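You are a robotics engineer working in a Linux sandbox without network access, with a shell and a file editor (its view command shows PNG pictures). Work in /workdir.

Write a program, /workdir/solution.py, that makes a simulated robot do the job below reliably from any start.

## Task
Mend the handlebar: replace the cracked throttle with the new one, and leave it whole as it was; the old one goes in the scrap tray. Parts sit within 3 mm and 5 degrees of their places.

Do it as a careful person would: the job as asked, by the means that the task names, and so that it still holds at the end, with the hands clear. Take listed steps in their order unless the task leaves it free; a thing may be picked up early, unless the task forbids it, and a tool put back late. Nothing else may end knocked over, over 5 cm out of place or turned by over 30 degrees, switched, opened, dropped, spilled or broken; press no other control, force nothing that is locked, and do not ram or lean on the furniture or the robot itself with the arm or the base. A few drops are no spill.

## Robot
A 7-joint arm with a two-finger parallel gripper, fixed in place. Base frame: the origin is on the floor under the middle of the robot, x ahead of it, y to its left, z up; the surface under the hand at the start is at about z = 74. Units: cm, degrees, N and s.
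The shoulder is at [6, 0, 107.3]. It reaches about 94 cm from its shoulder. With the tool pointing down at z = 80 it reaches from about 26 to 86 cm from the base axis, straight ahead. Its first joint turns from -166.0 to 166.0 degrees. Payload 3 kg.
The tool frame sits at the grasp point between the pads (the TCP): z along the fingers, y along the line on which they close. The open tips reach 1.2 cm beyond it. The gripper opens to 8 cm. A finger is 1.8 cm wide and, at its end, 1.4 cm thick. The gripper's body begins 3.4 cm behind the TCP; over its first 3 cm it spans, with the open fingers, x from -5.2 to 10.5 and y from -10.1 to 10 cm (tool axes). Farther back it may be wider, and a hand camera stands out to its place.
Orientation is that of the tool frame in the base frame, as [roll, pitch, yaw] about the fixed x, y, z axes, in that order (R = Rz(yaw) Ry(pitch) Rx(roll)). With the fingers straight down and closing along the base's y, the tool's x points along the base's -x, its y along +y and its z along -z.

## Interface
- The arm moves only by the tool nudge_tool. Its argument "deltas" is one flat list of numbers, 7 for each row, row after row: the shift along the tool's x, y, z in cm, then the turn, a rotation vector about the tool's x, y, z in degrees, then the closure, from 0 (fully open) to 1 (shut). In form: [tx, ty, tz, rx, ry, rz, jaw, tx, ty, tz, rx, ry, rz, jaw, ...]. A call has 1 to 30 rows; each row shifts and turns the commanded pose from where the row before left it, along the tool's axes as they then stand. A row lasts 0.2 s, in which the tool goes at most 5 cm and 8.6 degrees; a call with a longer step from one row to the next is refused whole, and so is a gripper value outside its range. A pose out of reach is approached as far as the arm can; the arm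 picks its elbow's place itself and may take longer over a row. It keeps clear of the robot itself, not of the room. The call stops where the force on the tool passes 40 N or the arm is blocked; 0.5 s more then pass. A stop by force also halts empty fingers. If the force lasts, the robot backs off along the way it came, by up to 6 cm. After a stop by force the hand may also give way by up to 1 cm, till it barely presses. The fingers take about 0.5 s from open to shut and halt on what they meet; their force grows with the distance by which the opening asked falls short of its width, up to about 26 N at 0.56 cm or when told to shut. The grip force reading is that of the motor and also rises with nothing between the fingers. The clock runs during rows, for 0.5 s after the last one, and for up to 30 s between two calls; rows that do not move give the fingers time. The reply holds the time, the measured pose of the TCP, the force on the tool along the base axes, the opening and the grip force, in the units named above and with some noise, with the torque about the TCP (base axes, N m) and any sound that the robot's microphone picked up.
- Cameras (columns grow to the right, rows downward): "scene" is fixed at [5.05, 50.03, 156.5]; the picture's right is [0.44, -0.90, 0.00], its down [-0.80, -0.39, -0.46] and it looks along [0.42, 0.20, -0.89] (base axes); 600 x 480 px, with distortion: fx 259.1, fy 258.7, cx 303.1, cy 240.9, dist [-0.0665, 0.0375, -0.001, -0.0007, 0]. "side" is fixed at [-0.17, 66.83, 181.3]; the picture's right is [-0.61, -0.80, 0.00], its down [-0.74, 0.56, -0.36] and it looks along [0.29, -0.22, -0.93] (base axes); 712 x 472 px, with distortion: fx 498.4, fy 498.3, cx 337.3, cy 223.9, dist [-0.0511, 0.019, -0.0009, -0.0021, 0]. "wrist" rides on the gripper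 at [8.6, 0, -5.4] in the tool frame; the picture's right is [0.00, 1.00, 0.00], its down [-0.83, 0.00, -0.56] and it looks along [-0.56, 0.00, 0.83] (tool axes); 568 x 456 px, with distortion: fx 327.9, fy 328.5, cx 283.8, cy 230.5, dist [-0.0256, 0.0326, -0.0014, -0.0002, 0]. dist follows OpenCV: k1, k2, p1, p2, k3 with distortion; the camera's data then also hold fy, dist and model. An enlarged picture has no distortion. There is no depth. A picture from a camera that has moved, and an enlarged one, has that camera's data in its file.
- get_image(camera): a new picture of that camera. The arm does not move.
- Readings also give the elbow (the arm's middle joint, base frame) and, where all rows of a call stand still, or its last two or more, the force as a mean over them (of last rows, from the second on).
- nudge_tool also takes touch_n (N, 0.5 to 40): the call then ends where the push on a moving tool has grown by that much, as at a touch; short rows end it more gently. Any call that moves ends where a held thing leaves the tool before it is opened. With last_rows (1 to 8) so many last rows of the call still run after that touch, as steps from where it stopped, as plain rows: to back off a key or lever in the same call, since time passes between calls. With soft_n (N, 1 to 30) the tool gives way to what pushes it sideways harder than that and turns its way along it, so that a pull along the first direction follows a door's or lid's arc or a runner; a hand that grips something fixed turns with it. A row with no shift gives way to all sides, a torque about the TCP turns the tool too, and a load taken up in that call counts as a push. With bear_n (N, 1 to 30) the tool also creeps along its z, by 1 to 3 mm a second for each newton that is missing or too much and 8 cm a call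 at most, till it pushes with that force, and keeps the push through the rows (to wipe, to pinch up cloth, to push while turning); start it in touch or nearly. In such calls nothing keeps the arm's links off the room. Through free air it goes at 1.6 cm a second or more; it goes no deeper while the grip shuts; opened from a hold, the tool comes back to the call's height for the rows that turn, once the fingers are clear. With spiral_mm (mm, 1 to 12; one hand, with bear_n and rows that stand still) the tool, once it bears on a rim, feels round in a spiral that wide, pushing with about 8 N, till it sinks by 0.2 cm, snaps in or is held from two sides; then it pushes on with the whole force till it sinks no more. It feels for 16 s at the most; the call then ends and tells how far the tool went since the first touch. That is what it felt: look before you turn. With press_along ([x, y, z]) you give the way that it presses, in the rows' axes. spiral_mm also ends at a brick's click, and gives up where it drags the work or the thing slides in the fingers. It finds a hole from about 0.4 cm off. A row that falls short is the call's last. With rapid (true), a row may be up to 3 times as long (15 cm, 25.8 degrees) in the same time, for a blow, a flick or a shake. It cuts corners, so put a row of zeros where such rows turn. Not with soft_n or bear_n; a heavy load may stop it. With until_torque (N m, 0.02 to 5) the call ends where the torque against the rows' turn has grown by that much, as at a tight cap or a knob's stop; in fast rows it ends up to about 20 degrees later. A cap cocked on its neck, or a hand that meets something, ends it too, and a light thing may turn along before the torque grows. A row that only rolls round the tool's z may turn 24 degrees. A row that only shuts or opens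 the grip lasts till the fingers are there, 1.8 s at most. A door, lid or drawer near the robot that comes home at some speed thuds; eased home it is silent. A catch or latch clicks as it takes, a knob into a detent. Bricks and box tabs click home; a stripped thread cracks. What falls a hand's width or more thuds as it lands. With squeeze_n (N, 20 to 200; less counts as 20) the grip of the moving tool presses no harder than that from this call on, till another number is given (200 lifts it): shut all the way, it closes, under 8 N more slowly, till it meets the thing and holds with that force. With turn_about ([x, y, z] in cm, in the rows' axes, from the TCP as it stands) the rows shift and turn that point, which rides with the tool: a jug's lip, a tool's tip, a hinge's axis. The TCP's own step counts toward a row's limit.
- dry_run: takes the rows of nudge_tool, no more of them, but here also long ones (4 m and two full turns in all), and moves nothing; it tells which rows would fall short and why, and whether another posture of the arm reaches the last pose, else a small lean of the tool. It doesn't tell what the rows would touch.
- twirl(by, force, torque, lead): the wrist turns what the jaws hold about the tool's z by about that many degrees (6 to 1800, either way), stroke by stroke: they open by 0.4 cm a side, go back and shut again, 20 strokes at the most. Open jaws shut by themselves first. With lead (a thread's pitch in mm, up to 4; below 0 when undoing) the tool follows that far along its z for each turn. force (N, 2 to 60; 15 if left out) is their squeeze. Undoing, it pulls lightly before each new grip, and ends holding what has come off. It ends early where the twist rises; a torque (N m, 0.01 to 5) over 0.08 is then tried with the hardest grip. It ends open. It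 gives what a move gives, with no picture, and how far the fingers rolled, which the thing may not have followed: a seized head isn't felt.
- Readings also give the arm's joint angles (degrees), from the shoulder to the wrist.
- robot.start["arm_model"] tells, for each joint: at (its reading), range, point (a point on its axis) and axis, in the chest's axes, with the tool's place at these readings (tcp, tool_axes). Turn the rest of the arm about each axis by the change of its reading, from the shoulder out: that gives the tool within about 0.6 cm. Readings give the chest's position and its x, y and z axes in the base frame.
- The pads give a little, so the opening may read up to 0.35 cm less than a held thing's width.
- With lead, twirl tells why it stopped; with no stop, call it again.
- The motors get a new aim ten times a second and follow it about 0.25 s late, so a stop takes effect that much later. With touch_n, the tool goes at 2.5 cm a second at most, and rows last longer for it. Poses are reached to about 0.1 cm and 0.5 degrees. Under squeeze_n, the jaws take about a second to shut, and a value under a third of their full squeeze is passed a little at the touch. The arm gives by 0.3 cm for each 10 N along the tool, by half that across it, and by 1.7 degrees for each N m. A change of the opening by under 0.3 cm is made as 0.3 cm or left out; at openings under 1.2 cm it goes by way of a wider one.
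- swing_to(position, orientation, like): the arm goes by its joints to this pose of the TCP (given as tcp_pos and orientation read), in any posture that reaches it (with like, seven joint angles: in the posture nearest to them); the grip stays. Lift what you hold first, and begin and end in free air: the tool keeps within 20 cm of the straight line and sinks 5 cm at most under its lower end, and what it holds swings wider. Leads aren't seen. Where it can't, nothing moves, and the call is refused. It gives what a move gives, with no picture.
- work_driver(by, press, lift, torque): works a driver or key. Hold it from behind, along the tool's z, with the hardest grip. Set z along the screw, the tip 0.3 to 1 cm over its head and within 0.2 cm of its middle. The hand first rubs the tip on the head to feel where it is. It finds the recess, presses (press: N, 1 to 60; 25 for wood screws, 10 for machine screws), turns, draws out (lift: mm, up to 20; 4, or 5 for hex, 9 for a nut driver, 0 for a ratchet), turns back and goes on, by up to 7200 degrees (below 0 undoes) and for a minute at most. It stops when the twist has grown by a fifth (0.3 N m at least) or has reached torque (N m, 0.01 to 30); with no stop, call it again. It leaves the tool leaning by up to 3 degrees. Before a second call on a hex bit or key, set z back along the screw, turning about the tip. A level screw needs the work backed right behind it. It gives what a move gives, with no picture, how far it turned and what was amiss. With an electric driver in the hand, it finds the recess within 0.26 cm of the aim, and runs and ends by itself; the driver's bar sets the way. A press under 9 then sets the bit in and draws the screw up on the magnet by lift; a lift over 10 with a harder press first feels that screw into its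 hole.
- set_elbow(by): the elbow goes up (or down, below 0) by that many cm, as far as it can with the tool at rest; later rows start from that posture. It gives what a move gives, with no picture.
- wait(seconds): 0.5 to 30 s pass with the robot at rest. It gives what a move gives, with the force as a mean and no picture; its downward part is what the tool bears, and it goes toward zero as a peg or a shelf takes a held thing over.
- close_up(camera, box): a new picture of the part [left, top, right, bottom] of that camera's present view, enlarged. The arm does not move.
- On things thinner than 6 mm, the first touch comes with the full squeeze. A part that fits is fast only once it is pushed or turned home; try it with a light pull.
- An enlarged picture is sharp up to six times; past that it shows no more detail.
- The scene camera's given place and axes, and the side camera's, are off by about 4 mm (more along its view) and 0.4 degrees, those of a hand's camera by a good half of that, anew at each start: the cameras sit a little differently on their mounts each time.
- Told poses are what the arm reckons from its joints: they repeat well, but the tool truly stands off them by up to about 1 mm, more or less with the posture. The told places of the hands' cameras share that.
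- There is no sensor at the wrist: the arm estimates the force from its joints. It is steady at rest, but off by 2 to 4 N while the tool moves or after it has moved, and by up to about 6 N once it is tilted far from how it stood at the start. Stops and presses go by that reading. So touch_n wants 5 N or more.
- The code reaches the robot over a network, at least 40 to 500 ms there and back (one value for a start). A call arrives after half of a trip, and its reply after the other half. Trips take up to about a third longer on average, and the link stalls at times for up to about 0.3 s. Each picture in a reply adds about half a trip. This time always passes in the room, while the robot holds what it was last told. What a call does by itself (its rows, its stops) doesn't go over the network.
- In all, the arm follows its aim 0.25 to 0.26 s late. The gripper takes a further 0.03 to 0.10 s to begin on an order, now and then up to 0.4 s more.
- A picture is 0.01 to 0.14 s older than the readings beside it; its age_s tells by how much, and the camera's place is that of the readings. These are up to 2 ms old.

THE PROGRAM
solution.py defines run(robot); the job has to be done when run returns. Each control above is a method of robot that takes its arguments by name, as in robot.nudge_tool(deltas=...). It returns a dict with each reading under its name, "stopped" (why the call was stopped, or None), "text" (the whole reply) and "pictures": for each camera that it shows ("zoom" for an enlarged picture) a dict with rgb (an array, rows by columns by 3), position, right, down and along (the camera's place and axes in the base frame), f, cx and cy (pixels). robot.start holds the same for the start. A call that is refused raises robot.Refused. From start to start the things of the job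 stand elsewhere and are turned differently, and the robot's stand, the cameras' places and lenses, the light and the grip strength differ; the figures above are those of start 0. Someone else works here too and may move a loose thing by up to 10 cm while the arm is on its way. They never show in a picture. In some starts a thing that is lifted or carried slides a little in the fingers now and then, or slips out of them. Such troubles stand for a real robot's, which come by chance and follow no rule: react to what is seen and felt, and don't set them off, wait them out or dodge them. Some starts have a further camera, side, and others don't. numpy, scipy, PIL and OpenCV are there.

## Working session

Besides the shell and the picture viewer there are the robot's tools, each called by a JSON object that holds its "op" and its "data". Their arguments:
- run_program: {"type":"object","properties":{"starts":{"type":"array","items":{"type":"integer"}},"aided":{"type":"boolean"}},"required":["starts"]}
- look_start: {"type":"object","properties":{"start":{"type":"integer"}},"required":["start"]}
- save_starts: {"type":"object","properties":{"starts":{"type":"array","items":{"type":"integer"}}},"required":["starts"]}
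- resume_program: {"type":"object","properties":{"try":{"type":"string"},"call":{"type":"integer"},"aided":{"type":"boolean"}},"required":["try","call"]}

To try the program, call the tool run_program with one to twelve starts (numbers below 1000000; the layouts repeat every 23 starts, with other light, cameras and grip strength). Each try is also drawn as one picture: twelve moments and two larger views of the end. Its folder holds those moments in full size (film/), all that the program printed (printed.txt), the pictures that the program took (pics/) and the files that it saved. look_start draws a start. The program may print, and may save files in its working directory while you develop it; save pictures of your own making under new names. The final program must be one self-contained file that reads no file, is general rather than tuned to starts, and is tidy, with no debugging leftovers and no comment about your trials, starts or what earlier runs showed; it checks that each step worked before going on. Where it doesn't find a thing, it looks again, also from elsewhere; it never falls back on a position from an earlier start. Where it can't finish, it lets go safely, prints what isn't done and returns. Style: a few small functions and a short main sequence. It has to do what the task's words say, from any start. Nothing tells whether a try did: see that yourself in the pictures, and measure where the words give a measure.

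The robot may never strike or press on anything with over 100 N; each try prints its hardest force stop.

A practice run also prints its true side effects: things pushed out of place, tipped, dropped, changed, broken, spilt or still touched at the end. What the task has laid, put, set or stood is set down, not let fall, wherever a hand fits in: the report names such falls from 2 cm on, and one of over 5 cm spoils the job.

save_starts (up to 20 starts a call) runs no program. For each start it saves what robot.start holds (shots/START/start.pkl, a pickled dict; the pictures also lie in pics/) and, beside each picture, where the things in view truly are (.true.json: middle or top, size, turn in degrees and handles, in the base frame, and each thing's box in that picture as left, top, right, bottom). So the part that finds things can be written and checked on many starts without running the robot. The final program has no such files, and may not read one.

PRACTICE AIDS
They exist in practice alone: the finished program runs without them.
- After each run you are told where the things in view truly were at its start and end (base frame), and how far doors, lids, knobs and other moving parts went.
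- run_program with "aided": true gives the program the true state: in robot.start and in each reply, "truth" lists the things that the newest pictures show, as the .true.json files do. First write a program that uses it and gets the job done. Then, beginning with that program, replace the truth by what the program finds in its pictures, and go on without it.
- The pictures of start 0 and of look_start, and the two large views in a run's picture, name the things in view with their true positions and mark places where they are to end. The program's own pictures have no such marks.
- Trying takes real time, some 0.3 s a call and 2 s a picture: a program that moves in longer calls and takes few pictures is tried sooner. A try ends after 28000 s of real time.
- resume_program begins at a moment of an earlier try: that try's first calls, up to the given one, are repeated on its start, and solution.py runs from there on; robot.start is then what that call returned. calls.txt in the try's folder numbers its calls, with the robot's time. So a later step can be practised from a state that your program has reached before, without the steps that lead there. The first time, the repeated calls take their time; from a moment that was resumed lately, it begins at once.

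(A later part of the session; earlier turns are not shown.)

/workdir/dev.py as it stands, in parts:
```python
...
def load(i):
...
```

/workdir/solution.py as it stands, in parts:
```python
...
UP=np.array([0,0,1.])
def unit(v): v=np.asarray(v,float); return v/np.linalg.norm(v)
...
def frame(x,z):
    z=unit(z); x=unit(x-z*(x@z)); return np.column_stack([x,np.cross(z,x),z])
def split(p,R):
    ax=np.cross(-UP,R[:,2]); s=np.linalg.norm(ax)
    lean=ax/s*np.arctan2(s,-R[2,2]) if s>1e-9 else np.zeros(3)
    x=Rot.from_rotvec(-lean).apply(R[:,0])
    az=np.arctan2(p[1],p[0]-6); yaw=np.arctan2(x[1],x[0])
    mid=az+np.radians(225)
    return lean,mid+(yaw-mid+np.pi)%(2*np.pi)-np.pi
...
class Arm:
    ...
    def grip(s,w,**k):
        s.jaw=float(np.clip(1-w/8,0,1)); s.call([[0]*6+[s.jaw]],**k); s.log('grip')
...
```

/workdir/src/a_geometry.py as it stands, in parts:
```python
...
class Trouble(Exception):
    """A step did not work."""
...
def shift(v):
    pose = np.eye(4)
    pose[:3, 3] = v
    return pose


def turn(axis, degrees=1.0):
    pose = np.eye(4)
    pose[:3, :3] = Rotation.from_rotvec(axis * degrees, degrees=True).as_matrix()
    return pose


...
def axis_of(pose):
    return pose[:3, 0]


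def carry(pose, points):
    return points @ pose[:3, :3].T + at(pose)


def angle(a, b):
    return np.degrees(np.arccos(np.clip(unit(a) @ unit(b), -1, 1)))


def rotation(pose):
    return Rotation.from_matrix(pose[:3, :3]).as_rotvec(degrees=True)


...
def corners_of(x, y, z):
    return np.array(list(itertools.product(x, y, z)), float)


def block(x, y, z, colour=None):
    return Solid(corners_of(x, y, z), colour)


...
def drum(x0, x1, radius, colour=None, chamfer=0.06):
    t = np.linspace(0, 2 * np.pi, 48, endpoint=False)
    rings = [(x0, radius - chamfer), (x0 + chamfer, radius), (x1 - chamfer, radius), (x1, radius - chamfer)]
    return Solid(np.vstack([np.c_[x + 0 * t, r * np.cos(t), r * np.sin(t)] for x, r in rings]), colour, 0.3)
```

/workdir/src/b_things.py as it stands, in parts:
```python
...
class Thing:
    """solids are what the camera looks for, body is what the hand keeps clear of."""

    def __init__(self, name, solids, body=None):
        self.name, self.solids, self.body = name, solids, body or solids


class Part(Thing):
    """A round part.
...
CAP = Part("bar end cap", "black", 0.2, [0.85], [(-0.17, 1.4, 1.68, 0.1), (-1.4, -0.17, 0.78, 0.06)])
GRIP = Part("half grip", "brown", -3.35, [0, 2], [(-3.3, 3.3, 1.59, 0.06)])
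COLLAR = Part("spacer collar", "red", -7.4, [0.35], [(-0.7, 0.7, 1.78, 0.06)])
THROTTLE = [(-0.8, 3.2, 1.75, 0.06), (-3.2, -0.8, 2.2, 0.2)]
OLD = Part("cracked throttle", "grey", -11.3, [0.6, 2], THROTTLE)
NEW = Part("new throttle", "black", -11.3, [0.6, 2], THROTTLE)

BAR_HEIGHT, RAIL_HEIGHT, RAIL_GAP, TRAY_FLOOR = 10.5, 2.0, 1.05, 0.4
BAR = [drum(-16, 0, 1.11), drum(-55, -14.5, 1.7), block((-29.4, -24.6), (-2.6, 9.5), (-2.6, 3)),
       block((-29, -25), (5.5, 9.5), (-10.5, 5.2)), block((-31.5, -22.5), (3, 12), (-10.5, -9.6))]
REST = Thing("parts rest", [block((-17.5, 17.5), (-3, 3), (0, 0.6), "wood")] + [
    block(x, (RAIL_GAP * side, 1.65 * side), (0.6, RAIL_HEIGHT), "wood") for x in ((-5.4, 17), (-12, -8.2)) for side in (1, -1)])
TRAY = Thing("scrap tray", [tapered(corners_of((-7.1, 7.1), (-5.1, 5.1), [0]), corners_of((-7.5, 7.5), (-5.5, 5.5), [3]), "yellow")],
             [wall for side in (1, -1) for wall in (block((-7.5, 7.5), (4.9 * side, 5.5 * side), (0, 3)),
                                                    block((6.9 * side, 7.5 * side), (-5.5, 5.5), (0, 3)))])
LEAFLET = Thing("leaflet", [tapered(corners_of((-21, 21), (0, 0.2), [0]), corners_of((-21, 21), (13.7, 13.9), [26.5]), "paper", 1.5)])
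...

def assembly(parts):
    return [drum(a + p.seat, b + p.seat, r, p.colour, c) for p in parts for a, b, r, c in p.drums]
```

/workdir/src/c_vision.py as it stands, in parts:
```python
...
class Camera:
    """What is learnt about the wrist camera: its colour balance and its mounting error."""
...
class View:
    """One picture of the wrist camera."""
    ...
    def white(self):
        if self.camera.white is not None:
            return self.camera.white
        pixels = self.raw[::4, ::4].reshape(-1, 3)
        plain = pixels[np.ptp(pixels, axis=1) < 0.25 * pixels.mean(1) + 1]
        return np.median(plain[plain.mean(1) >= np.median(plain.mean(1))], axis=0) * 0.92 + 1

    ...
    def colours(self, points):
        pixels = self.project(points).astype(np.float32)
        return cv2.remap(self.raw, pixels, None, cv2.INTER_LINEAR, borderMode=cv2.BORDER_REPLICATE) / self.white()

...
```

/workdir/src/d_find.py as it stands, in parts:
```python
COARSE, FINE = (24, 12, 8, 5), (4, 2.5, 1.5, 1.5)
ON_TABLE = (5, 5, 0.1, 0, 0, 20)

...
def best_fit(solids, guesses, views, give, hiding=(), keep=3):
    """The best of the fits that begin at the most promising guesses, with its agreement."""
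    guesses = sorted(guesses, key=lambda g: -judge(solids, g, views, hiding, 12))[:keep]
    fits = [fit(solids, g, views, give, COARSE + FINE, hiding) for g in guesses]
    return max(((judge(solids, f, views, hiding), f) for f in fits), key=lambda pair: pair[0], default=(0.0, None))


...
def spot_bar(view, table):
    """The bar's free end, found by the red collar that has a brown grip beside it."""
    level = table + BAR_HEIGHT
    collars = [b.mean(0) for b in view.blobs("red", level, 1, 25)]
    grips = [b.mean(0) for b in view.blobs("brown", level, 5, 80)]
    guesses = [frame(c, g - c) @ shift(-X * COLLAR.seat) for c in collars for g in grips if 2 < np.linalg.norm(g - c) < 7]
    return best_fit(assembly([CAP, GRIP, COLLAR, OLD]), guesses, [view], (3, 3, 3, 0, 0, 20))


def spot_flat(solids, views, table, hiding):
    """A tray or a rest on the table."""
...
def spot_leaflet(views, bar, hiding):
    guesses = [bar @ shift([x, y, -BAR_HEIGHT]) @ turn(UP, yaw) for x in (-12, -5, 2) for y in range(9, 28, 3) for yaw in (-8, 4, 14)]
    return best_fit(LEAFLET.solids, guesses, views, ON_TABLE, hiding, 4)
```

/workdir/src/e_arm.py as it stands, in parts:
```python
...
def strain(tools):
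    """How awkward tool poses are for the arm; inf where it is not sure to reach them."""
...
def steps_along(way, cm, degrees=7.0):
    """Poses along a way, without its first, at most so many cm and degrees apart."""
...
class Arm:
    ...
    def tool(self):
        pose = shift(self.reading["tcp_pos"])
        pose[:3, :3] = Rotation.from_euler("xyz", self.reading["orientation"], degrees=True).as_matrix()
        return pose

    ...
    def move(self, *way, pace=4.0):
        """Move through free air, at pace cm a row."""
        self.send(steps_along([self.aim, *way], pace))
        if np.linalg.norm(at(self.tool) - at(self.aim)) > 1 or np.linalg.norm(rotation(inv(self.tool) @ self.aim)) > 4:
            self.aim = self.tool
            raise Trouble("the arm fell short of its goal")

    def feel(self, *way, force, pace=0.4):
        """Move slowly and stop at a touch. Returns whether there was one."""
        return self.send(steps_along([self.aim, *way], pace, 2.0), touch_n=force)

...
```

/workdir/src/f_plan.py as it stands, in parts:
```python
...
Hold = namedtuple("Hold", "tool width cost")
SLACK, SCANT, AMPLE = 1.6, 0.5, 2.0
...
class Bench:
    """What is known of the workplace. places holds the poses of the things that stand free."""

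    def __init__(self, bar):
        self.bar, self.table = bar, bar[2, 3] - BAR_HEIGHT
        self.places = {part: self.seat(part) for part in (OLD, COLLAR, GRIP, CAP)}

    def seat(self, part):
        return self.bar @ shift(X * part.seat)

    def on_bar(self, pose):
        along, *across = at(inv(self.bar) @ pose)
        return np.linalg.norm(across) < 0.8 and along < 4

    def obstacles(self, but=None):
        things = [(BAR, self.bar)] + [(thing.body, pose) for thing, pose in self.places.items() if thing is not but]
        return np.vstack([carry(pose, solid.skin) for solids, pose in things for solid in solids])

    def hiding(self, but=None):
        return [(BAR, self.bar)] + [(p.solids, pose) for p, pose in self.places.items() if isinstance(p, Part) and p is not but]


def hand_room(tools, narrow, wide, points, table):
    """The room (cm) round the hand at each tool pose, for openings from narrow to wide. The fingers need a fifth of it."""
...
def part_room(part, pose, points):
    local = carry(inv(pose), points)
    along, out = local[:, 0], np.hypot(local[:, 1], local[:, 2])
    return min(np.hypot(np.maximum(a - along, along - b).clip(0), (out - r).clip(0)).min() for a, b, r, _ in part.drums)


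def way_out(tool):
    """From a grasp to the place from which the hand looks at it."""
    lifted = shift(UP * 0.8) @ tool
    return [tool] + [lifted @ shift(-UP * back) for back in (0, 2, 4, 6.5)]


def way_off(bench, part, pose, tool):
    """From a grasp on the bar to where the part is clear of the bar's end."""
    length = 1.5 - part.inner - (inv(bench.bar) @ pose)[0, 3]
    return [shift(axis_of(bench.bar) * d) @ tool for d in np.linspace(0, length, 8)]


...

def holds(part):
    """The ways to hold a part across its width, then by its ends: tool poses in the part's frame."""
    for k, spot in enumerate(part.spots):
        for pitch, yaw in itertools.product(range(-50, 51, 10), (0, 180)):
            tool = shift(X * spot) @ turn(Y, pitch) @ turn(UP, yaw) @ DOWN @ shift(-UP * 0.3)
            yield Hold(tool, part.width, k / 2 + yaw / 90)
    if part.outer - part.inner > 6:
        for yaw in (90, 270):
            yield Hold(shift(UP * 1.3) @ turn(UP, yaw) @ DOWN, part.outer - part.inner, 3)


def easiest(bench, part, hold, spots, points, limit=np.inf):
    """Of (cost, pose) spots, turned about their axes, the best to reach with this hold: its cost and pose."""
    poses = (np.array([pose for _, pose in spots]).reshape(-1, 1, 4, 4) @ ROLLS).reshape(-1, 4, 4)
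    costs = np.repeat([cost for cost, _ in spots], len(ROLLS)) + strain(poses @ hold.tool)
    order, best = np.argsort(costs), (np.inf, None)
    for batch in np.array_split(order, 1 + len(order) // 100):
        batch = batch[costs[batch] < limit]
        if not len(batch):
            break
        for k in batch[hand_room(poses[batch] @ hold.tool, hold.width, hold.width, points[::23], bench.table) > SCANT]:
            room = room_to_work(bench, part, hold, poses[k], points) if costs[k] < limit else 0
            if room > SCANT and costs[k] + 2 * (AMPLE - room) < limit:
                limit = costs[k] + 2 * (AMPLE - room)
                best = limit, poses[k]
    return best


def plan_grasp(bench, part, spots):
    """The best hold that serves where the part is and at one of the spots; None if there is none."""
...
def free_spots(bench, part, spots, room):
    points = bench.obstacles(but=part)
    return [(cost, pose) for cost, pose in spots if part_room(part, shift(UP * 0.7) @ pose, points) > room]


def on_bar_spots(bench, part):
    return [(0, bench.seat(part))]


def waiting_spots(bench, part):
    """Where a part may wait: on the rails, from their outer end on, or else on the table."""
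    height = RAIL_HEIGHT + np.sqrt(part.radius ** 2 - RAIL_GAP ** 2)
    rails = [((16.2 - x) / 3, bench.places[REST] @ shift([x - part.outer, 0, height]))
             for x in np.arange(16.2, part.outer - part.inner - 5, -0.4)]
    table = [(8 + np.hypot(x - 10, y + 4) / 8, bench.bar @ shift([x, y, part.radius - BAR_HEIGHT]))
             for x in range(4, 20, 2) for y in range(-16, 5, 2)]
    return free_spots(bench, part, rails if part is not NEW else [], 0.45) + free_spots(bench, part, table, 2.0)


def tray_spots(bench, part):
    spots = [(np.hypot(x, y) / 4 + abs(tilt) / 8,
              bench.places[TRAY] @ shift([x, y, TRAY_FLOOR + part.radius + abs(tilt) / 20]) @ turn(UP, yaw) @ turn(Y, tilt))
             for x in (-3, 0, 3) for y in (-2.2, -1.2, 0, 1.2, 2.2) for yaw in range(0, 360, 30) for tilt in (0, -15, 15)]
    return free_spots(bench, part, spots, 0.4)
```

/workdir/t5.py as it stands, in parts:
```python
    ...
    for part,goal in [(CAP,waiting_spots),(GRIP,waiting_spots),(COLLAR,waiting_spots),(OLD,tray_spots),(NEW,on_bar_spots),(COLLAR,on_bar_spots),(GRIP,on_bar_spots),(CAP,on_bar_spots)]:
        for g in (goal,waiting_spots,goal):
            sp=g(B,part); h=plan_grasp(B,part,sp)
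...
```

```bash
cd /workdir; python3 - <<'EOF'
import pickle,numpy as np
for i in range(0,40,3):
    s=pickle.load(open(f'shots/{i}/start.pkl','rb')); m=s['arm_model']
    j=m['joints'] if isinstance(m,dict) and 'joints' in m else m
    print(i,s['chest position'],s['tcp_pos'],str(j[:2] if isinstance(j,list) else j)[:260])
EOF
```

```text
0 [0.0, -0.01, 107.3] [37.21, 37.64, 112.73] {'at': [49.14, -12.23, 1.11, 123.85, 0.25, 68.39, 50.14], 'range': [[-164.0, 164.0], [-99.0, 99.0], [-164.0, 164.0], [6.0, 174.0], [-164.0, 164.0], [-33.0, 179.0], [-209.0, 119.0]], 'point': [[6.0, 0.0, 0.0], [6.0, 0.0, 0.0], [1.62, -5.06, 30.88], [6.77, 1.14,
3 [0.0, -0.01, 107.29] [40.74, -1.12, 114.09] {'at': [0.19, -38.55, -1.68, 144.12, -1.08, 74.39, -0.79], 'range': [[-164.0, 164.0], [-99.0, 99.0], [-164.0, 164.0], [6.0, 174.0], [-164.0, 164.0], [-33.0, 179.0], [-209.0, 119.0]], 'point': [[6.0, 0.0, 0.0], [6.0, 0.0, 0.0], [-13.69, -0.06, 24.71], [-7.25, -
6 [-0.0, -0.0, 107.31] [27.38, 40.04, 113.46] {'at': [73.0, -18.91, -9.97, 129.07, -3.42, 69.62, 64.78], 'range': [[-164.0, 164.0], [-99.0, 99.0], [-164.0, 164.0], [6.0, 174.0], [-164.0, 164.0], [-33.0, 179.0], [-209.0, 119.0]], 'point': [[6.0, 0.0, 0.0], [6.0, 0.0, 0.0], [3.01, -9.79, 29.89], [6.62, -2.8
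9 [0.0, 0.01, 107.27] [15.99, 36.82, 109.76] {'at': [74.5, -30.66, 0.31, 144.87, 0.06, 65.9, 74.61], 'range': [[-164.0, 164.0], [-99.0, 99.0], [-164.0, 164.0], [6.0, 174.0], [-164.0, 164.0], [-33.0, 179.0], [-209.0, 119.0]], 'point': [[6.0, 0.0, 0.0], [6.0, 0.0, 0.0], [1.69, -15.53, 27.18], [3.55, -8.68,
12 [-0.0, -0.02, 107.3] [50.37, 6.07, 111.19] {'at': [7.03, -19.02, 0.67, 132.87, 0.26, 66.14, 7.58], 'range': [[-164.0, 164.0], [-99.0, 99.0], [-164.0, 164.0], [6.0, 174.0], [-164.0, 164.0], [-33.0, 179.0], [-209.0, 119.0]], 'point': [[6.0, 0.0, 0.0], [6.0, 0.0, 0.0], [-4.22, -1.26, 29.87], [3.51, -0.21,
15 [0.0, 0.01, 107.29] [12.11, 39.06, 107.19] {'at': [77.32, -26.81, 3.53, 145.65, 1.84, 61.17, 79.55], 'range': [[-164.0, 164.0], [-99.0, 99.0], [-164.0, 164.0], [6.0, 174.0], [-164.0, 164.0], [-33.0, 179.0], [-209.0, 119.0]], 'point': [[6.0, 0.0, 0.0], [6.0, 0.0, 0.0], [2.87, -13.91, 28.2], [3.99, -6.62
18 [-0.01, 0.0, 107.3] [41.98, 24.92, 110.68] {'at': [33.77, -20.56, 0.83, 135.04, 0.35, 65.57, 34.43], 'range': [[-164.0, 164.0], [-99.0, 99.0], [-164.0, 164.0], [6.0, 174.0], [-164.0, 164.0], [-33.0, 179.0], [-209.0, 119.0]], 'point': [[6.0, 0.0, 0.0], [6.0, 0.0, 0.0], [-3.23, -6.17, 29.59], [3.13, -1.7
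21 [0.01, -0.0, 107.3] [40.22, 22.32, 110.6] {'at': [32.76, -25.87, 0.33, 139.78, 0.16, 66.16, 33.06], 'range': [[-164.0, 164.0], [-99.0, 99.0], [-164.0, 164.0], [6.0, 174.0], [-164.0, 164.0], [-33.0, 179.0], [-209.0, 119.0]], 'point': [[6.0, 0.0, 0.0], [6.0, 0.0, 0.0], [-5.6, -7.46, 28.43], [0.62, -3.4,
24 [-0.0, 0.01, 107.3] [37.82, -30.34, 106.26] {'at': [6.22, -26.39, -46.37, 138.49, -21.31, 62.11, -26.68], 'range': [[-164.0, 164.0], [-99.0, 99.0], [-164.0, 164.0], [6.0, 174.0], [-164.0, 164.0], [-33.0, 179.0], [-209.0, 119.0]], 'point': [[6.0, 0.0, 0.0], [6.0, 0.0, 0.0], [-7.96, -1.52, 28.31], [-2.24,
27 [0.01, 0.0, 107.31] [33.9, -34.77, 106.76] {'at': [6.91, -29.7, -53.19, 136.66, -26.03, 64.62, -30.5], 'range': [[-164.0, 164.0], [-99.0, 99.0], [-164.0, 164.0], [6.0, 174.0], [-164.0, 164.0], [-33.0, 179.0], [-209.0, 119.0]], 'point': [[6.0, 0.0, 0.0], [6.0, 0.0, 0.0], [-9.54, -1.88, 27.45], [-4.48, -
30 [-0.0, 0.01, 107.31] [44.97, 21.92, 105.39] {'at': [28.93, -16.07, 0.41, 138.88, 0.11, 57.19, 29.27], 'range': [[-164.0, 164.0], [-99.0, 99.0], [-164.0, 164.0], [6.0, 174.0], [-164.0, 164.0], [-33.0, 179.0], [-209.0, 119.0]], 'point': [[6.0, 0.0, 0.0], [6.0, 0.0, 0.0], [-1.65, -4.23, 30.37], [5.26, -0.3
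33 [-0.01, 0.01, 107.3] [6.45, 50.0, 107.95] {'at': [65.63, -9.13, 22.96, 126.93, 3.99, 61.6, 86.48], 'range': [[-164.0, 164.0], [-99.0, 99.0], [-164.0, 164.0], [6.0, 174.0], [-164.0, 164.0], [-33.0, 179.0], [-209.0, 119.0]], 'point': [[6.0, 0.0, 0.0], [6.0, 0.0, 0.0], [3.93, -4.57, 31.2], [4.09, 3.59, 3
36 [-0.01, 0.0, 107.3] [52.64, 7.67, 114.91] {'at': [8.18, -15.63, 1.04, 124.11, 0.29, 71.53, 9.1], 'range': [[-164.0, 164.0], [-99.0, 99.0], [-164.0, 164.0], [6.0, 174.0], [-164.0, 164.0], [-33.0, 179.0], [-209.0, 119.0]], 'point': [[6.0, 0.0, 0.0], [6.0, 0.0, 0.0], [-2.43, -1.21, 30.43], [5.41, 0.07, 3
39 [0.0, -0.0, 107.3] [37.72, 26.88, 109.5] {'at': [39.37, -24.14, 0.81, 139.97, 0.34, 64.16, 39.87], 'range': [[-164.0, 164.0], [-99.0, 99.0], [-164.0, 164.0], [6.0, 174.0], [-164.0, 164.0], [-33.0, 179.0], [-209.0, 119.0]], 'point': [[6.0, 0.0, 0.0], [6.0, 0.0, 0.0], [-3.99, -8.2, 28.84], [1.75, -3.33
```

```bash
cd /workdir; python3 - <<'EOF'
s=open('src/f_plan.py').read()
a=s.index('def holds'); b=s.index('def easiest')
s=s[:a]+'''def holds(part):
    """The ways to hold a part, across its width or by its ends: tool poses in the part's frame."""
    across = [Hold(shift(X * spot) @ turn(Y, pitch) @ turn(UP, yaw) @ DOWN @ shift(-UP * 0.3), part.width, k / 2 + yaw / 90)
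              for k, spot in enumerate(part.spots) for pitch in range(-50, 51, 10) for yaw in (0, 180)]
    length = part.outer - part.inner
    by_ends = [Hold(shift(UP * 1.3) @ turn(UP, yaw) @ DOWN, length, 3) for yaw in (90, 270) if length > 6]
    return [hold for hold in across + by_ends if hand_room([hold.tool], 8, 8, part.skin, -99) > SCANT]


'''+s[b:]
a=s.index('def on_bar_spots')
s=s[:a]+'''def resting(part, place):
    """The pose in which a part, turned as place is, touches the level of place."""
    return shift(-UP * (part.skin @ place[2, :3]).min()) @ place


def its_seat(bench, part):
    return [(0, bench.seat(part))]


def the_table(bench, part):
    spots = [(8 + np.hypot(x - 10, y + 4) / 8, resting(part, bench.bar @ shift([x, y, -BAR_HEIGHT])))
             for x in range(4, 20, 2) for y in range(-16, 5, 2)]
    return free_spots(bench, part, spots, 2.5)


def the_rest(bench, part):
    """Where a part may wait: on the rails, from their outer end on, or else on the table."""
    height = RAIL_HEIGHT + np.sqrt(part.radius ** 2 - RAIL_GAP ** 2)
    spots = [((16.2 - x) / 3, bench.places[REST] @ shift([x - part.outer, 0, height]))
             for x in np.arange(16.2, part.outer - part.inner - 5, -0.4)]
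    return free_spots(bench, part, spots, 0.45) + the_table(bench, part)


def the_tray(bench, part):
    spots = [(np.hypot(x, y) / 4 + abs(tilt) / 8,
              resting(part, bench.places[TRAY] @ shift([x, y, TRAY_FLOOR]) @ turn(UP, yaw) @ turn(Y, tilt)))
             for x in (-3, 0, 3) for y in (-2.2, -1.2, 0, 1.2, 2.2) for yaw in range(0, 360, 30) for tilt in (0, -14, 14, -26, 26)]
    return free_spots(bench, part, spots, 0.4)
'''
s=s.replace("""        things = [(BAR, self.bar)] + [(thing.body, pose) for thing, pose in self.places.items() if thing is not but]
        return np.vstack([carry(pose, solid.skin) for solids, pose in things for solid in solids])""","""        return np.vstack([carry(pose, thing.skin) for thing, pose in self.places.items() if thing is not but])""")
s=s.replace("""        return [(BAR, self.bar)] + [(p.solids, pose) for p, pose in self.places.items() if isinstance(p, Part) and p is not but]""",
"""        return [(thing.solids, pose) for thing, pose in self.places.items() if thing not in (but, REST, TRAY, LEAFLET)]""")
s=s.replace("""        self.bar, self.table = bar, bar[2, 3] - BAR_HEIGHT
        self.places = {part: self.seat(part) for part in (OLD, COLLAR, GRIP, CAP)}
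""","""        self.places = {}
        self.set_bar(bar)

    def set_bar(self, bar):
        self.bar, self.table = bar, bar[2, 3] - BAR_HEIGHT
        self.places.update({BAR: bar, **{part: self.seat(part) for part in FITTED}})
""")
s=s.replace("places holds the poses of the things that stand free.","places holds the poses of the things that are not in the hand.")
open('src/f_plan.py','w').write(s)
s=open('src/b_things.py').read()
s=s.replace('''    """solids are what the camera looks for, body is what the hand keeps clear of."""

    def __init__(self, name, solids, body=None):
        self.name, self.solids, self.body = name, solids, body or solids
''','''    """solids are what the camera looks for. The hand keeps clear of them, or of the walls of a hollow thing."""

    def __init__(self, name, solids, walls=None):
        self.name, self.solids = name, solids
        self.skin = np.vstack([solid.skin for solid in walls or solids])
''')
s=s.replace('''BAR = [drum(-16, 0, 1.11), drum(-55, -14.5, 1.7), block((-29.4, -24.6), (-2.6, 9.5), (-2.6, 3)),
       block((-29, -25), (5.5, 9.5), (-10.5, 5.2)), block((-31.5, -22.5), (3, 12), (-10.5, -9.6))]''','''BAR = Thing("handlebar", [drum(-16, 0, 1.11), drum(-55, -14.5, 1.7), block((-29.4, -24.6), (-2.6, 9.5), (-2.6, 3)),
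                          block((-29, -25), (5.5, 9.5), (-10.5, 5.2)), block((-31.5, -22.5), (3, 12), (-10.5, -9.6))])''')
s=s.replace('''NEW = Part("new throttle", "black", -11.3, [0.6, 2], THROTTLE)
''','''NEW = Part("new throttle", "black", -11.3, [0.6, 2], THROTTLE)
FITTED = (OLD, COLLAR, GRIP, CAP)
''')
s=s.replace('''

def assembly(parts):
    return [drum(a + p.seat, b + p.seat, r, p.colour, c) for p in parts for a, b, r, c in p.drums]
''','''ASSEMBLY = [drum(a + p.seat, b + p.seat, r, p.colour, c) for p in FITTED for a, b, r, c in p.drums]
''')
open('src/b_things.py','w').write(s)
s=open('src/d_find.py').read()
s=s.replace("assembly([CAP, GRIP, COLLAR, OLD])","ASSEMBLY")
s+='''

def spot_part(part, middle, views, table, hiding):
    """A loose part near a point: lying in any direction, or standing on an end."""
    place = shift([*middle[:2], table])
    lying = [shift(UP * lift) @ resting(part, place @ turn(UP, yaw)) for yaw in range(0, 360, 30) for lift in (0, 1.4)]
    standing = [resting(part, place @ turn(Y, tilt)) for tilt in (90, -90)]
    guesses = [shift(X * dx + Y * dy) @ g for g in lying + standing for dx, dy in ((0, 0), (1.2, 0), (-1.2, 0), (0, 1.2), (0, -1.2))]
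    return best_fit(part.solids, guesses, views, LOOSE, hiding, 6)
'''
s=s.replace("ON_TABLE = (5, 5, 0.1, 0, 0, 20)","ON_TABLE, LOOSE, ON_BAR = (5, 5, 0.1, 0, 0, 20), (1, 1, 1, 0, 8, 15), (1, 0.05, 0.05, 0, 0.5, 0.5)")
open('src/d_find.py','w').write(s)
EOF
cat > src/g_job.py <<'EOF'


# ----------------------------------------------------------------- the job

TABLE = 74.0
SURE = 0.5


class Job:
    """The robot and what it knows. part is what it holds, hold is how."""

    def __init__(self, robot):
        self.robot, self.arm = robot, Arm(robot)
        self.camera = Camera(robot.start["pictures"]["wrist"], self.arm.tool)
        self.bench = self.part = self.hold = None

    def look(self):
        return View(self.robot.get_image(camera="wrist")["pictures"]["wrist"], self.camera, self.arm.opening)

    def held_pose(self):
        return self.arm.tool @ inv(self.hold.tool)

    def hiding(self, but=None):
        held = [(self.part.solids, self.held_pose())] if self.part not in (None, but) else []
        return self.bench.hiding(but) + held

    def room(self, tools):
        """The least room that the hand and what it holds have at these poses."""
        points, opening = self.bench.obstacles(), self.arm.opening
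        room = hand_room(tools, opening, opening, points, self.bench.table).min()
        if self.part:
            room = min(room, *(2 * part_room(self.part, tool @ inv(self.hold.tool), points) for tool in tools))
        return room


def travel(job, goal):
    """Go to a pose by the lowest way that is clear."""
    start = job.arm.aim
    need = min(job.room([start]), job.room([goal])) - 0.2
    for height in (0, 14, 18, 23, 30):
        way = [shift(UP * max(0, job.bench.table + height - pose[2, 3])) @ pose for pose in (start, goal)] + [goal]
        if job.room([start] + steps_along([start, *way], 1.5)) > max(need, SCANT / 2):
            return job.arm.move(*way, pace=2.5 if job.part else 4.0)
    raise Trouble("there is no clear way for the hand")


def viewpoint(job, target, back, distance, tilt):
    """The tool pose whose camera looks at a target from the side back, tilted from straight down."""
    along = -UP * np.cos(np.radians(tilt)) - unit(back) * np.sin(np.radians(tilt))
    return frame(target - distance * along, np.cross(back, UP), along) @ inv(job.camera.mount)


def looks(job, poses):
    """Pictures from those of the poses that the hand can reach."""
    views = []
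    for pose in poses:
        if np.isfinite(strain(pose)) and job.room([pose]) > 1.5:
            travel(job, pose)
            views.append(job.look())
    return views


def find_bar(job):
    """Sweep the camera over the table till the bar is in sight."""
    here = np.degrees(np.arctan2(job.arm.tool[1, 3], job.arm.tool[0, 3] - SHOULDER[0]))
    job.arm.move(shift(UP * (TABLE + 38 - job.arm.aim[2, 3])) @ job.arm.aim)
    for reach in (38, 50):
        for azimuth in sorted(range(-75, 76, 25), key=lambda a: (a % 50, abs(a - here))):
            job.arm.move(shift([SHOULDER[0], 0, TABLE + 38]) @ turn(UP, azimuth) @ shift(X * reach) @ turn(Y, 180))
            score, bar = spot_bar(job.look(), TABLE)
            if score > SURE:
                return bar
    raise Trouble("the handlebar is not to be seen")


def overview(job):
    """Pictures of the table round the bar, from above."""
    bar = job.bench.bar
    out, away = bar[:3, 0], bar[:3, 1]
    return looks(job, [bar @ shift([-14, -12, 24]) @ turn(UP, -90) @ DOWN,
                       viewpoint(job, carry(bar, [2, -12, -10]), -away, 42, 15),
                       viewpoint(job, carry(bar, [-8, -8, -10]), out, 42, 34)])


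def measure_bar(job):
    """Find the bar exactly, and with it the camera's mounting error, from close views all round."""
    bench = job.bench
    out, away = bench.bar[:3, 0], bench.bar[:3, 1]
    sides = ((out, 34), (out + away, 30), (out - away, 55), (-away, 55), (-away - out, 20))
    views = looks(job, [viewpoint(job, carry(bench.bar, -6 * X), back, 20, tilt) for back, tilt in sides])
    bench.set_bar(fit(ASSEMBLY, bench.bar, views, (2, 2, 2, 0, 5, 5), (12, 8, 5) + FINE, calibrate=True))
    if judge(ASSEMBLY, bench.bar, views) < SURE:
        raise Trouble("the handlebar does not look as it should")


def find_furniture(job, views):
    """Find the leaflet, the rest and the tray."""
    bench = job.bench
    score, pose = spot_leaflet(views, bench.bar, job.hiding())
    if score > SURE:
        bench.places[LEAFLET] = pose
    for thing in (REST, TRAY):
        score, pose = spot_flat(thing.solids, views, bench.table, job.hiding())
        if score < SURE:
            raise Trouble(f"the {thing.name} is not to be seen")
        bench.places[thing] = pose


def first_survey(job):
    job.bench = bench = Bench(find_bar(job))
    views = overview(job)
    table = carry(bench.bar, corners_of(range(-10, 25, 2), range(-20, 6, 2), [-BAR_HEIGHT]))
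    job.camera.white = np.median(views[1].colours(table[None])[0], axis=0) * views[1].white()
    bench.set_bar(fit(ASSEMBLY, bench.bar, views, (2, 2, 2, 0, 0, 5), COARSE[1:] + FINE))
    find_furniture(job, views)
    measure_bar(job)
    find_furniture(job, views)
    bench.places[NEW] = bench.places[REST] @ shift([-11.3, 0, 3.3])


def check_part(job, part, within):
    """Look whether a part is where it is thought to be, and note its place more exactly."""
    bench, view = job.bench, job.look()
    before = bench.places[part]
    pose = fit(part.solids, before, [view], ON_BAR if bench.on_bar(before) else LOOSE, COARSE[1:] + FINE, job.hiding(part))
    if judge(part.solids, pose, [view], job.hiding(part)) < SURE:
        raise Trouble(f"the {part.name} is not where it was")
    bench.places[part] = pose
    if np.linalg.norm(at(pose) - at(before)) > within or angle(axis_of(pose), axis_of(before)) > 12 * within:
        raise Trouble(f"the {part.name} has moved")


def check_hold(job):
    """Look how the part sits in the fingers. Returns the picture."""
    part, view = job.part, job.look()
    pose = fit(part.solids, job.held_pose(), [view], (0.5, 0.5, 0.5, 0, 6, 6), COARSE + FINE, job.hiding(part))
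    if judge(part.solids, pose, [view], job.hiding(part)) < SURE:
        raise Trouble(f"the {part.name} is not seen in the fingers")
    job.hold = job.hold._replace(tool=inv(pose) @ job.arm.tool)
    return view


def pick_up(job, part, goal):
    """Take a part, with a hold that suits the goal if there is one."""
    arm, bench = job.arm, job.bench
    hold = plan_grasp(bench, part, goal(bench, part)) or plan_grasp(bench, part, the_table(bench, part))
    if hold is None:
        raise Trouble(f"the hand cannot get at the {part.name}")
    arm.grip(hold.width + SLACK)
    travel(job, way_out(bench.places[part] @ hold.tool)[-1])
    check_part(job, part, within=1.0)
    pose = bench.places[part]
    way = way_out(pose @ hold.tool)
    arm.move(way[-1], way[-2], pace=2)
    if arm.feel(way[1], way[0], force=8):
        raise Trouble(f"the hand met something on its way to the {part.name}")
    arm.grip(0)
    if abs(arm.opening - hold.width) > 0.45:
        raise Trouble(f"the fingers have not closed on the {part.name}")
    job.part, job.hold = part, hold
    del bench.places[part]
    if bench.on_bar(pose):
        check_hold(job)
        arm.move(way_off(bench, part, pose, arm.aim)[-1], pace=0.6)
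    else:
        arm.move(*way_out(arm.aim), pace=1)


def let_go(job):
    """Open the fingers, draw back and see that the part has stayed."""
    part, job.bench.places[job.part] = job.part, job.held_pose()
    job.arm.grip(job.hold.width + SLACK)
    job.part = None
    job.arm.move(*way_out(job.arm.aim), pace=1.5)
    check_part(job, part, within=1.5)


def set_down(job, pose):
    travel(job, way_out(pose @ job.hold.tool)[-1])
    check_hold(job)
    way = way_out(pose @ job.hold.tool)
    job.arm.move(way[-1], way[2], pace=1.5)
    touched = job.arm.feel(way[1], force=8) or job.arm.feel(shift(-UP * 0.8) @ way[0], force=5, pace=0.2)
    if not touched or np.linalg.norm(at(job.held_pose()) - at(pose)) > 0.6:
        raise Trouble(f"the {job.part.name} has not come to rest where it should")
    let_go(job)


def slide_on(job, pose):
    arm, bench, part = job.arm, job.bench, job.part
    out = axis_of(bench.bar)
    travel(job, way_off(bench, part, pose, pose @ job.hold.tool)[-1])
    check_hold(job)
    home = pose @ job.hold.tool
    before = way_off(bench, part, pose, home)[-1]
    arm.move(before, pace=1)
    if arm.feel(shift(-2.3 * out) @ before, force=8, pace=0.2):
        raise Trouble(f"the {part.name} has missed the bar")
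    if part is not CAP:
        arm.feel(shift(0.4 * out) @ home, force=12, pace=0.5)
    arm.feel(shift(-0.8 * out) @ home, force=30 if part is CAP else 8, pace=0.15)
    let_go(job)


def put(job, goal):
    """Bring what is held to the goal, or else to the table. Returns whether it is at the goal."""
    bench, part = job.bench, job.part
    for spots in (goal, the_table):
        _, pose = easiest(bench, part, job.hold, spots(bench, part), bench.obstacles())
        if pose is not None:
            (slide_on if bench.on_bar(pose) else set_down)(job, pose)
            return spots is goal
    raise Trouble(f"there is no place for the {part.name}")


def bring(job, part, goal):
    for _ in range(3):
        pick_up(job, part, goal)
        if put(job, goal):
            return


def run(robot):
    job = Job(robot)
    first_survey(job)
    for part in (CAP, GRIP, COLLAR):
        bring(job, part, the_rest)
    bring(job, OLD, the_tray)
    for part in (NEW, COLLAR, GRIP, CAP):
        bring(job, part, its_seat)
    job.arm.move(shift(UP * 10) @ job.arm.aim)
EOF
cat > src/z_debug.py <<'EOF'


# ---- development hooks
import pickle, traceback, time
np.set_printoptions(precision=2, suppress=True, linewidth=220)
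_KEYS = ('time_s','tcp_pos','orientation','force','moment','opening','grasp_force','joint angles','elbow','chest position','chest axes',"joints allow a turn about the tool's z of")
_S = {'job': None, 'n': 0, 'truth': {}, 'pics': [], 't': 0}
def log(*a): print(*a, file=open('log.txt', 'a'))
def _bf(pose):
    j = _S['job']
    d = inv(j.bench.bar) @ pose if j and j.bench else pose
    return '%s ax%s' % (at(d), axis_of(d))
class _Robot:
    def __init__(s, r): s.r, s.start = r, r.start
    def __getattr__(s, name):
        def call(**k):
            r = getattr(s.r, name)(**k); _S['n'] += 1
            for t in r.get('truth', []):
                if 'centre' in t: _S['truth'][t['name']] = (_S['n'], t)
            if name == 'get_image':
                j = _S['job']; _S['pics'].append((_S['n'], r['pictures'][k['camera']], j.arm.opening))
            elif 'tcp_pos' in r:
                _S['t'] = r['time_s']
                ex = [l[:110] for l in r['text'].split('\n') if l.split(':')[0] not in _KEYS and not l.startswith('stops so far')]
                j = _S['job']; P = shift(r['tcp_pos']); R = j.bench.bar[:3, :3] if j and j.bench else np.eye(3)
                log('  #%d %.0fs' % (_S['n'], r['time_s']), 'tcp', _bf(P).split(' ax')[0], 'err', (at(P) - at(j.arm.aim)) @ R, 'F', (np.array(r['force']) @ R).round(0), 'op', r['opening'], 'q', np.round(r['joint angles'][4:]), {a: b for a, b in k.items() if a != 'deltas'} or '', ex or '')
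            return r
        return call
def _wrap(name, after=None):
    f = globals()[name]
    def g(*a, **k):
        log(name, *[getattr(x, 'name', getattr(x, '__name__', '')) for x in a[1:]])
        try: out = f(*a, **k)
        finally:
            if after: after(*a, **k)
        return out
    globals()[name] = g
def _cmp(part, pose):
    n, t = _S['truth'].get(part.name, (0, None))
    return 'truth err %s' % ((at(pose) - np.array(t['centre'])) @ _S['job'].bench.bar[:3, :3]) if n == _S['n'] else ''
_judge = judge
def judge(*a, **k):
    _S['score'] = _judge(*a, **k); return _S['score']
def _after_part(job, part, *a, **k):
    if part in job.bench.places: log('    seen', part.name, _bf(job.bench.places[part]), 'score %.2f' % _S['score'], _cmp(part, job.bench.places[part]))
def _after_hold(job):
    if job.part: h = inv(job.hold.tool); log('    held', job.part.name, 'in tool', at(h), 'ax', axis_of(h).round(3), 'at', _bf(job.held_pose()), 'score %.2f' % _S['score'], _cmp(job.part, job.held_pose()))
def _after_survey(job, *a):
    if job.bench: log('    bar', at(job.bench.bar), job.bench.bar[:3, 0].round(3), 'cam', at(job.camera.error), rotation(job.camera.error), [(t.name, _bf(p)) for t, p in job.bench.places.items() if t not in FITTED and t is not BAR])
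for _n, _a in dict(check_part=_after_part, check_hold=_after_hold, first_survey=_after_survey, pick_up=None, set_down=None, slide_on=None, let_go=None, find_bar=None, overview=None, measure_bar=None, recover=None, survey=_after_survey, search=None).items():
    if _n in globals(): _wrap(_n, _a)
_init = Job.__init__
def _job_init(self, robot): _S['job'] = self; _init(self, robot)
Job.__init__ = _job_init
_tinit = Trouble.__init__
def _trouble(self, text): _tinit(self, text); log('TROUBLE', text); print('T%.0f:' % _S['t'], text[:90])
Trouble.__init__ = _trouble
_run = run
def run(robot):
    try: _run(_Robot(robot))
    except Exception: log(traceback.format_exc()); print(traceback.format_exc()[-300:])
    finally:
        j = _S['job']
        pickle.dump(dict(pics=[(n, {**p, 'rgb': None}, o) for n, p, o in _S['pics']], mount=j.camera.mount, error=j.camera.error, white=j.camera.white, places={t.name: p for t, p in j.bench.places.items()} if j.bench else {}), open('state.pkl', 'wb'))
EOF
cat > mk.sh <<'EOF'
#!/bin/bash
cd /workdir; if [ "$1" = final ]; then cat src/[a-y]_*.py > solution.py; else cat src/[a-y]_*.py src/z_debug.py $@ > solution.py; fi; python3 -c "import ast;ast.parse(open('solution.py').read())"; wc -l solution.py
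EOF
chmod +x mk.sh; ./mk.sh
sed -i 's/waiting_spots,goal):/the_table,goal):/; s/waiting_spots/the_rest/g; s/tray_spots/the_tray/g; s/on_bar_spots/its_seat/g' t5.py; export OMP_NUM_THREADS=1 OPENBLAS_NUM_THREADS=1; python3 t5.py 1 2 5 8 9 14; python3 - <<'EOF'
from dev import *
class J: pass
V,T,bar,cam=load(0); j=J(); j.camera=cam
print(viewpoint(j,carry(bar,-6*X),bar[:3,0],20,34)); print(V['bar1'].tool)
print(shift([6,0,112]) @ turn(UP, 50) @ shift(X * 38) @ turn(Y, 180)); print(V['sweep50'].tool)
EOF
```

```text
951 solution.py
1 1s  cap:x14.8 c0.0 l0/0 | grip:x9.3 c2.3 l0/0 | llar:x4.3 c4.3 l0/0 | ttle:[-13.   8.] c4.5 l0/0 | ttle:[-11.   0.] c0.0 l0/0
2 2s  cap:x14.8 c0.0 l0/0 | grip:x9.3 c2.3 l0/0 | llar:x4.3 c3.7 l0/0 | ttle:[-12.   4.] c5.9 l0/14 | ttle:[-11.   0.] c0.0 l0/0
5 2s  cap:x14.8 c0.0 l0/0 | grip:x9.3 c2.3 l0/0 | llar:x4.3 c3.7 l0/0 | ttle:[-13.  -2.] c9.4 l9/38 | ttle:[-11.   0.] c0.0 l0/0
8 2s  cap:x14.8 c0.0 l0/0 | grip:x9.3 c2.3 l0/0 | llar:x4.3 c3.7 l0/0 | ttle:[-15.  -4.] c9.0 l0/29 | ttle:[-11.   0.] c0.0 l0/0
9 2s  cap:x14.8 c0.0 l0/0 | grip:x9.3 c2.3 l0/0 | llar:x4.3 c3.7 l0/0 | ttle:[-11.   4.] c5.1 l9/24 | ttle:[-11.   0.] c0.0 l0/0
14 2s  cap:x14.8 c0.0 l0/0 | grip:x9.3 c2.3 l0/0 | llar:x2.3 c5.2 l0/15 | ttle:[-12.   5.] c4.8 l9/17 | ttle:[10. -6.] c8.2 l0/0 | ttle:[-11.   0.] c0.0 l0/0
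[[ 0.71 -0.71  0.   49.28]
 [-0.71 -0.71 -0.   44.86]
 [ 0.    0.   -1.   95.6 ]
 [ 0.    0.    0.    1.  ]]
[[ 0.7  -0.71  0.   49.35]
 [-0.71 -0.7   0.   44.78]
 [-0.   -0.   -1.   95.68]
 [ 0.    0.    0.    1.  ]]
[[ -0.64  -0.77   0.    30.43]
 [ -0.77   0.64   0.    29.11]
 [ -0.     0.    -1.   112.  ]
 [  0.     0.     0.     1.  ]]
[[ -0.64  -0.77   0.    30.41]
 [ -0.77   0.64   0.    29.1 ]
 [ -0.     0.    -1.   112.05]
 [  0.     0.     0.     1.  ]]
```

{"op": "run_program", "data": {"starts": [18], "aided": true}}

```text
start 18: the program ran to its end; ended at 89 s after 48 calls; force stops 0; side effects: hb grip is still touched; picture: runs/011_start18/film.png
truly, at the start (base frame, cm): new throttle middle [39.1, 31.4, 77.3], turned -57.0 degrees; spacer collar middle [46.5, 40.6, 84.5], turned 45.0 degrees; half grip middle [49.3, 37.8, 84.5], turned 135.0 degrees; bar end cap middle [51.8, 35.3, 84.5], turned 135.0 degrees; cracked throttle middle [43.7, 43.4, 84.5], turned -45.0 degrees; scrap tray top [19.2, 46.0, 74.4], turned -45.0 degrees; parts rest middle [45.3, 22.0, 75.0], turned -57.0 degrees
truly, at the end (base frame, cm): new throttle middle [38.8, 31.9, 77.3], turned 34.0 degrees; spacer collar middle [46.5, 40.6, 84.5], turned 45.0 degrees; half grip middle [41.7, 27.7, 79.7], turned 133.0 degrees; bar end cap middle [44.2, 23.6, 77.3], turned -46.0 degrees; cracked throttle middle [43.7, 43.4, 84.5], turned -45.0 degrees; scrap tray top [19.2, 46.0, 74.4], turned -45.0 degrees; parts rest middle [45.0, 22.3, 75.0], turned -57.0 degrees; scrap tray middle [19.2, 46.0, 75.5], turned -45.0 degrees; leaflet middle [70.9, 54.0, 87.3], turned -53.0 degrees
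T88: the half grip has not come to rest where it should
~~~~~^^^^^^^^^^^
  File "solution.py", line 920, in g
    try: out = f(*a, **k)
               ~^^^^^^^^^
  File "solution.py", line 841, in set_down
    raise Trouble(f"the {job.part.name} has not come to rest where it should")
<run_path>.Trouble: the half grip has not come to rest where it should
```

```bash
cd /workdir; cut -c1-260 runs/011_start18/log.txt | head -75
```

```text
first_survey
find_bar
  #1 1s tcp [ 41.99  24.9  112.07] err [ 0.01 -0.02  0.07] F [-0. -2. -1.] op 7.99 q [ 0. 68. 34.]  
  #2 3s tcp [ 30.4   29.13 111.98] err [-0.03  0.02 -0.02] F [ 0. -1.  0.] op 7.99 q [ 1. 69. -1.]  
overview
  #4 5s tcp [-13.99 -11.96  23.99] err [ 0.01  0.04 -0.01] F [ 1. -1. -1.] op 7.99 q [ 2. 62.  7.]  
  #6 8s tcp [  2.04 -16.57  22.65] err [-0.04  0.05  0.05] F [ 1. -1. -2.] op 7.99 q [-4. 81. -9.]  
  #8 12s tcp [ 6.99 -7.9  19.36] err [0.01 0.02 0.04] F [ 2. -1. -0.] op 7.99 q [  -1.   55. -105.]  
measure_bar
  #10 16s tcp [-3.29  0.1  11.14] err [0.04 0.02 0.06] F [ 1. -3. -0.] op 7.99 q [  2.  47. -95.]  
  #12 19s tcp [-4.64  1.45 11.29] err [0.08 0.06 0.05] F [ 0. -1. -1.] op 7.99 q [  -4.   44. -134.]  
  #14 23s tcp [-1.34 -4.48  9.5 ] err [0.03 0.04 0.11] F [ 1. -1. -1.] op 7.99 q [ 35.  30. -83.]  
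  #16 26s tcp [-5.9  -6.45  9.42] err [0.02 0.02 0.03] F [ 1. -1. -1.] op 7.99 q [ 2. 10. -3.]  
  #18 29s tcp [-5.86  0.06 11.47] err [0.03 0.05 0.07] F [ 1. -1. -1.] op 7.99 q [14. 64. 33.]  
    bar [51.76 35.41 84.49] [ 0.71 -0.71  0.  ] cam [ 0.2   0.04 -0.1 ] [-0.01  0.01 -0.05] [('leaflet', '[ -0.92  17.79 -10.47] ax[ 0.99 -0.15  0.  ]'), ('parts rest', '[  4.96 -14.04 -10.53] ax[-0.98  0.21  0.  ]'), ('scrap tray', '[-30.44 -15.63 -10.49] ax[
pick_up bar end cap the_rest
  #20 32s tcp [-5.67  0.12 11.35] err [0.01 0.04 0.08] F [ 1. -1. -1.] op 5.0 q [14. 63. 33.]  ['mean force: [-0.42, -1.24, -1.38]']
  #21 38s tcp [ 1.09 -0.    7.66] err [ 0.04 -0.    0.06] F [ 1. -1. -2.] op 5.0 q [ -1.  43. -98.]  
check_part bar end cap
    seen bar end cap [ 0.19 -0.    0.01] ax[ 1. -0.  0.] score 0.91 truth err [ 0.09  0.05 -0.  ]
  #23 39s tcp [ 1.06 -0.    5.19] err [ 0.01 -0.    0.08] F [ 1.  0. -1.] op 5.0 q [ -1.  40. -98.]  
  #24 42s tcp [1.03 0.02 0.35] err [-0.01  0.03  0.04] F [ 1. -0. -1.] op 5.0 q [ -1.  34. -97.] {'touch_n': 8} 
  #25 43s tcp [ 1.04 -0.08  0.35] err [-0.   -0.08  0.04] F [ 1. -2. -1.] op 3.24 q [ -1.  35. -97.]  ['mean force: [-0.93, -1.99, -0.71]']
check_hold
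    held bar end cap in tool [-0.75 -0.09  0.25] ax [ 1.   -0.   -0.03] at [0.28 0.01 0.1 ] ax[ 1.   -0.    0.02] score 0.86 truth err [0.18 0.06 0.09]
  #27 45s tcp [3.8  0.01 0.33] err [0.05 0.01 0.02] F [ 1. -1. -2.] op 3.24 q [  -1.   35. -100.]  ['heard: pop']
set_down 
  #28 52s tcp [  2.51 -13.49   0.35] err [-0.03 -0.06  0.03] F [ 1. -0. -1.] op 3.24 q [12. 25. 82.]  
check_hold
    held bar end cap in tool [-0.68  0.03  0.21] ax [ 1.    0.   -0.03] at [  3.18 -13.6    0.15] ax[-0.98  0.21  0.01] score 0.98 truth err [-0.02  0.03  0.04]
  #30 53s tcp [  2.66 -13.6   -4.16] err [-0.02 -0.    0.06] F [ 1. -2.  0.] op 3.24 q [23. 19. 74.]  
  #31 55s tcp [  2.72 -13.65  -6.14] err [-0.   -0.05  0.08] F [ 0. -0. -2.] op 3.24 q [26. 16. 71.] {'touch_n': 8} 
  #32 57s tcp [  2.67 -13.63  -6.82] err [-0.05 -0.03  1.  ] F [-0. -1. -0.] op 3.24 q [27. 16. 70.] {'touch_n': 5} ['stopped in row 6: the force on the tool changed by as much as was asked; the commanded pose now lies on the ro']
let_go
  #33 58s tcp [  2.67 -13.63  -6.82] err [0. 0. 0.] F [ 0. -0. -1.] op 4.94 q [27. 16. 70.]  ['mean force: [-0.25, -0.26, -0.83]']
  #34 60s tcp [  2.51 -13.6    0.48] err [-0.01 -0.    0.  ] F [ 0. -0. -0.] op 4.94 q [11. 25. 82.]  
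check_part bar end cap
    seen bar end cap [  3.36 -13.77  -7.1 ] ax[-0.98  0.21 -0.01] score 0.67 truth err [0.04 0.01 0.1 ]
pick_up half grip the_rest
  #36 62s tcp [  2.53 -13.58   0.48] err [0.   0.01 0.  ] F [ 0.  0. -0.] op 4.94 q [11. 25. 82.]  ['mean force: [0.39, -0.3, -0.11]']
  #37 68s tcp [-3.47  0.07  7.58] err [-0.12  0.07 -0.02] F [-1. -1. -2.] op 4.94 q [  2.  43. -96.]  
check_part half grip
    seen half grip [-3.35  0.01 -0.01] ax[ 1. -0.  0.] score 0.81 truth err [ 0.08  0.06 -0.03]
  #39 69s tcp [-3.45  0.08  5.11] err [-0.09  0.07  0.02] F [ 0. -1. -0.] op 4.94 q [  3.  40. -96.]  
  #40 72s tcp [-3.39  0.04  0.28] err [-0.04  0.02 -0.01] F [1. 1. 0.] op 4.94 q [  4.  34. -97.] {'touch_n': 8} 
  #41 74s tcp [-3.38  0.    0.27] err [-0.03 -0.01 -0.02] F [ 0. -1.  1.] op 3.08 q [  4.  34. -97.]  ['mean force: [-0.01, -0.76, 0.51]']
check_hold
    held half grip in tool [ 0.05 -0.07  0.24] ax [ 1.    0.01 -0.  ] at [-3.33  0.07  0.03] ax[ 1.   -0.    0.01] score 0.83 truth err [0.03 0.05 0.01]
  #43 77s tcp [4.67 0.06 0.34] err [-0.13  0.05  0.05] F [ 0.  0. -1.] op 3.08 q [   4.   35. -105.]  
set_down 
  #44 84s tcp [ -1.8  -12.54   3.48] err [-0.09  0.01 -0.03] F [ 2. -0. -2.] op 3.08 q [ 5. 29. 91.]  
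  #45 85s tcp [ -1.74 -12.54   0.27] err [-0.01  0.02  0.05] F [ 0. -0. -2.] op 3.08 q [14. 25. 84.]  
check_hold
    held half grip in tool [0.13 0.03 0.33] ax [1.   0.01 0.  ] at [ -1.86 -12.48  -0.07] ax[-0.98  0.2  -0.01] score 0.87 truth err [0.03 0.02 0.02]
  #47 87s tcp [ -1.53 -12.62  -3.76] err [0.13 0.07 0.43] F [ 3. -2. 11.] op 3.1 q [25. 20. 76.]  
  #48 88s tcp [ -1.58 -12.59  -4.77] err [0.08 0.09 1.42] F [ 1. -0.  1.] op 3.13 q [27. 19. 74.] {'touch_n': 8} ['stopped in row 4: the force on the tool changed by as much as was asked; the commanded pose now lies on the ro']
TROUBLE the half grip has not come to rest where it should
Traceback (most recent call last):
  File "solution.py", line 947, in run
    try: _run(_Robot(robot))
         ~~~~^^^^^^^^^^^^^^^
  File "solution.py", line 883, in run
    bring(job, part, the_rest)
    ~~~~~^^^^^^^^^^^^^^^^^^^^^
  File "solution.py", line 875, in bring
    if put(job, goal):
       ~~~^^^^^^^^^^^
  File "solution.py", line 867, in put
    (slide_on if bench.on_bar(pose) else set_down)(job, pose)
    ~~~~~~~~~~~~~~~~~~~~~~~~~~~~~~~~~~~~~~~~~~~~~~^^^^^^^^^^^
  File "solution.py", line 920, in g
    try: out = f(*a, **k)
               ~^^^^^^^^^
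  File "solution.py", line 841, in set_down
    raise Trouble(f"the {job.part.name} has not come to rest where it should")
```

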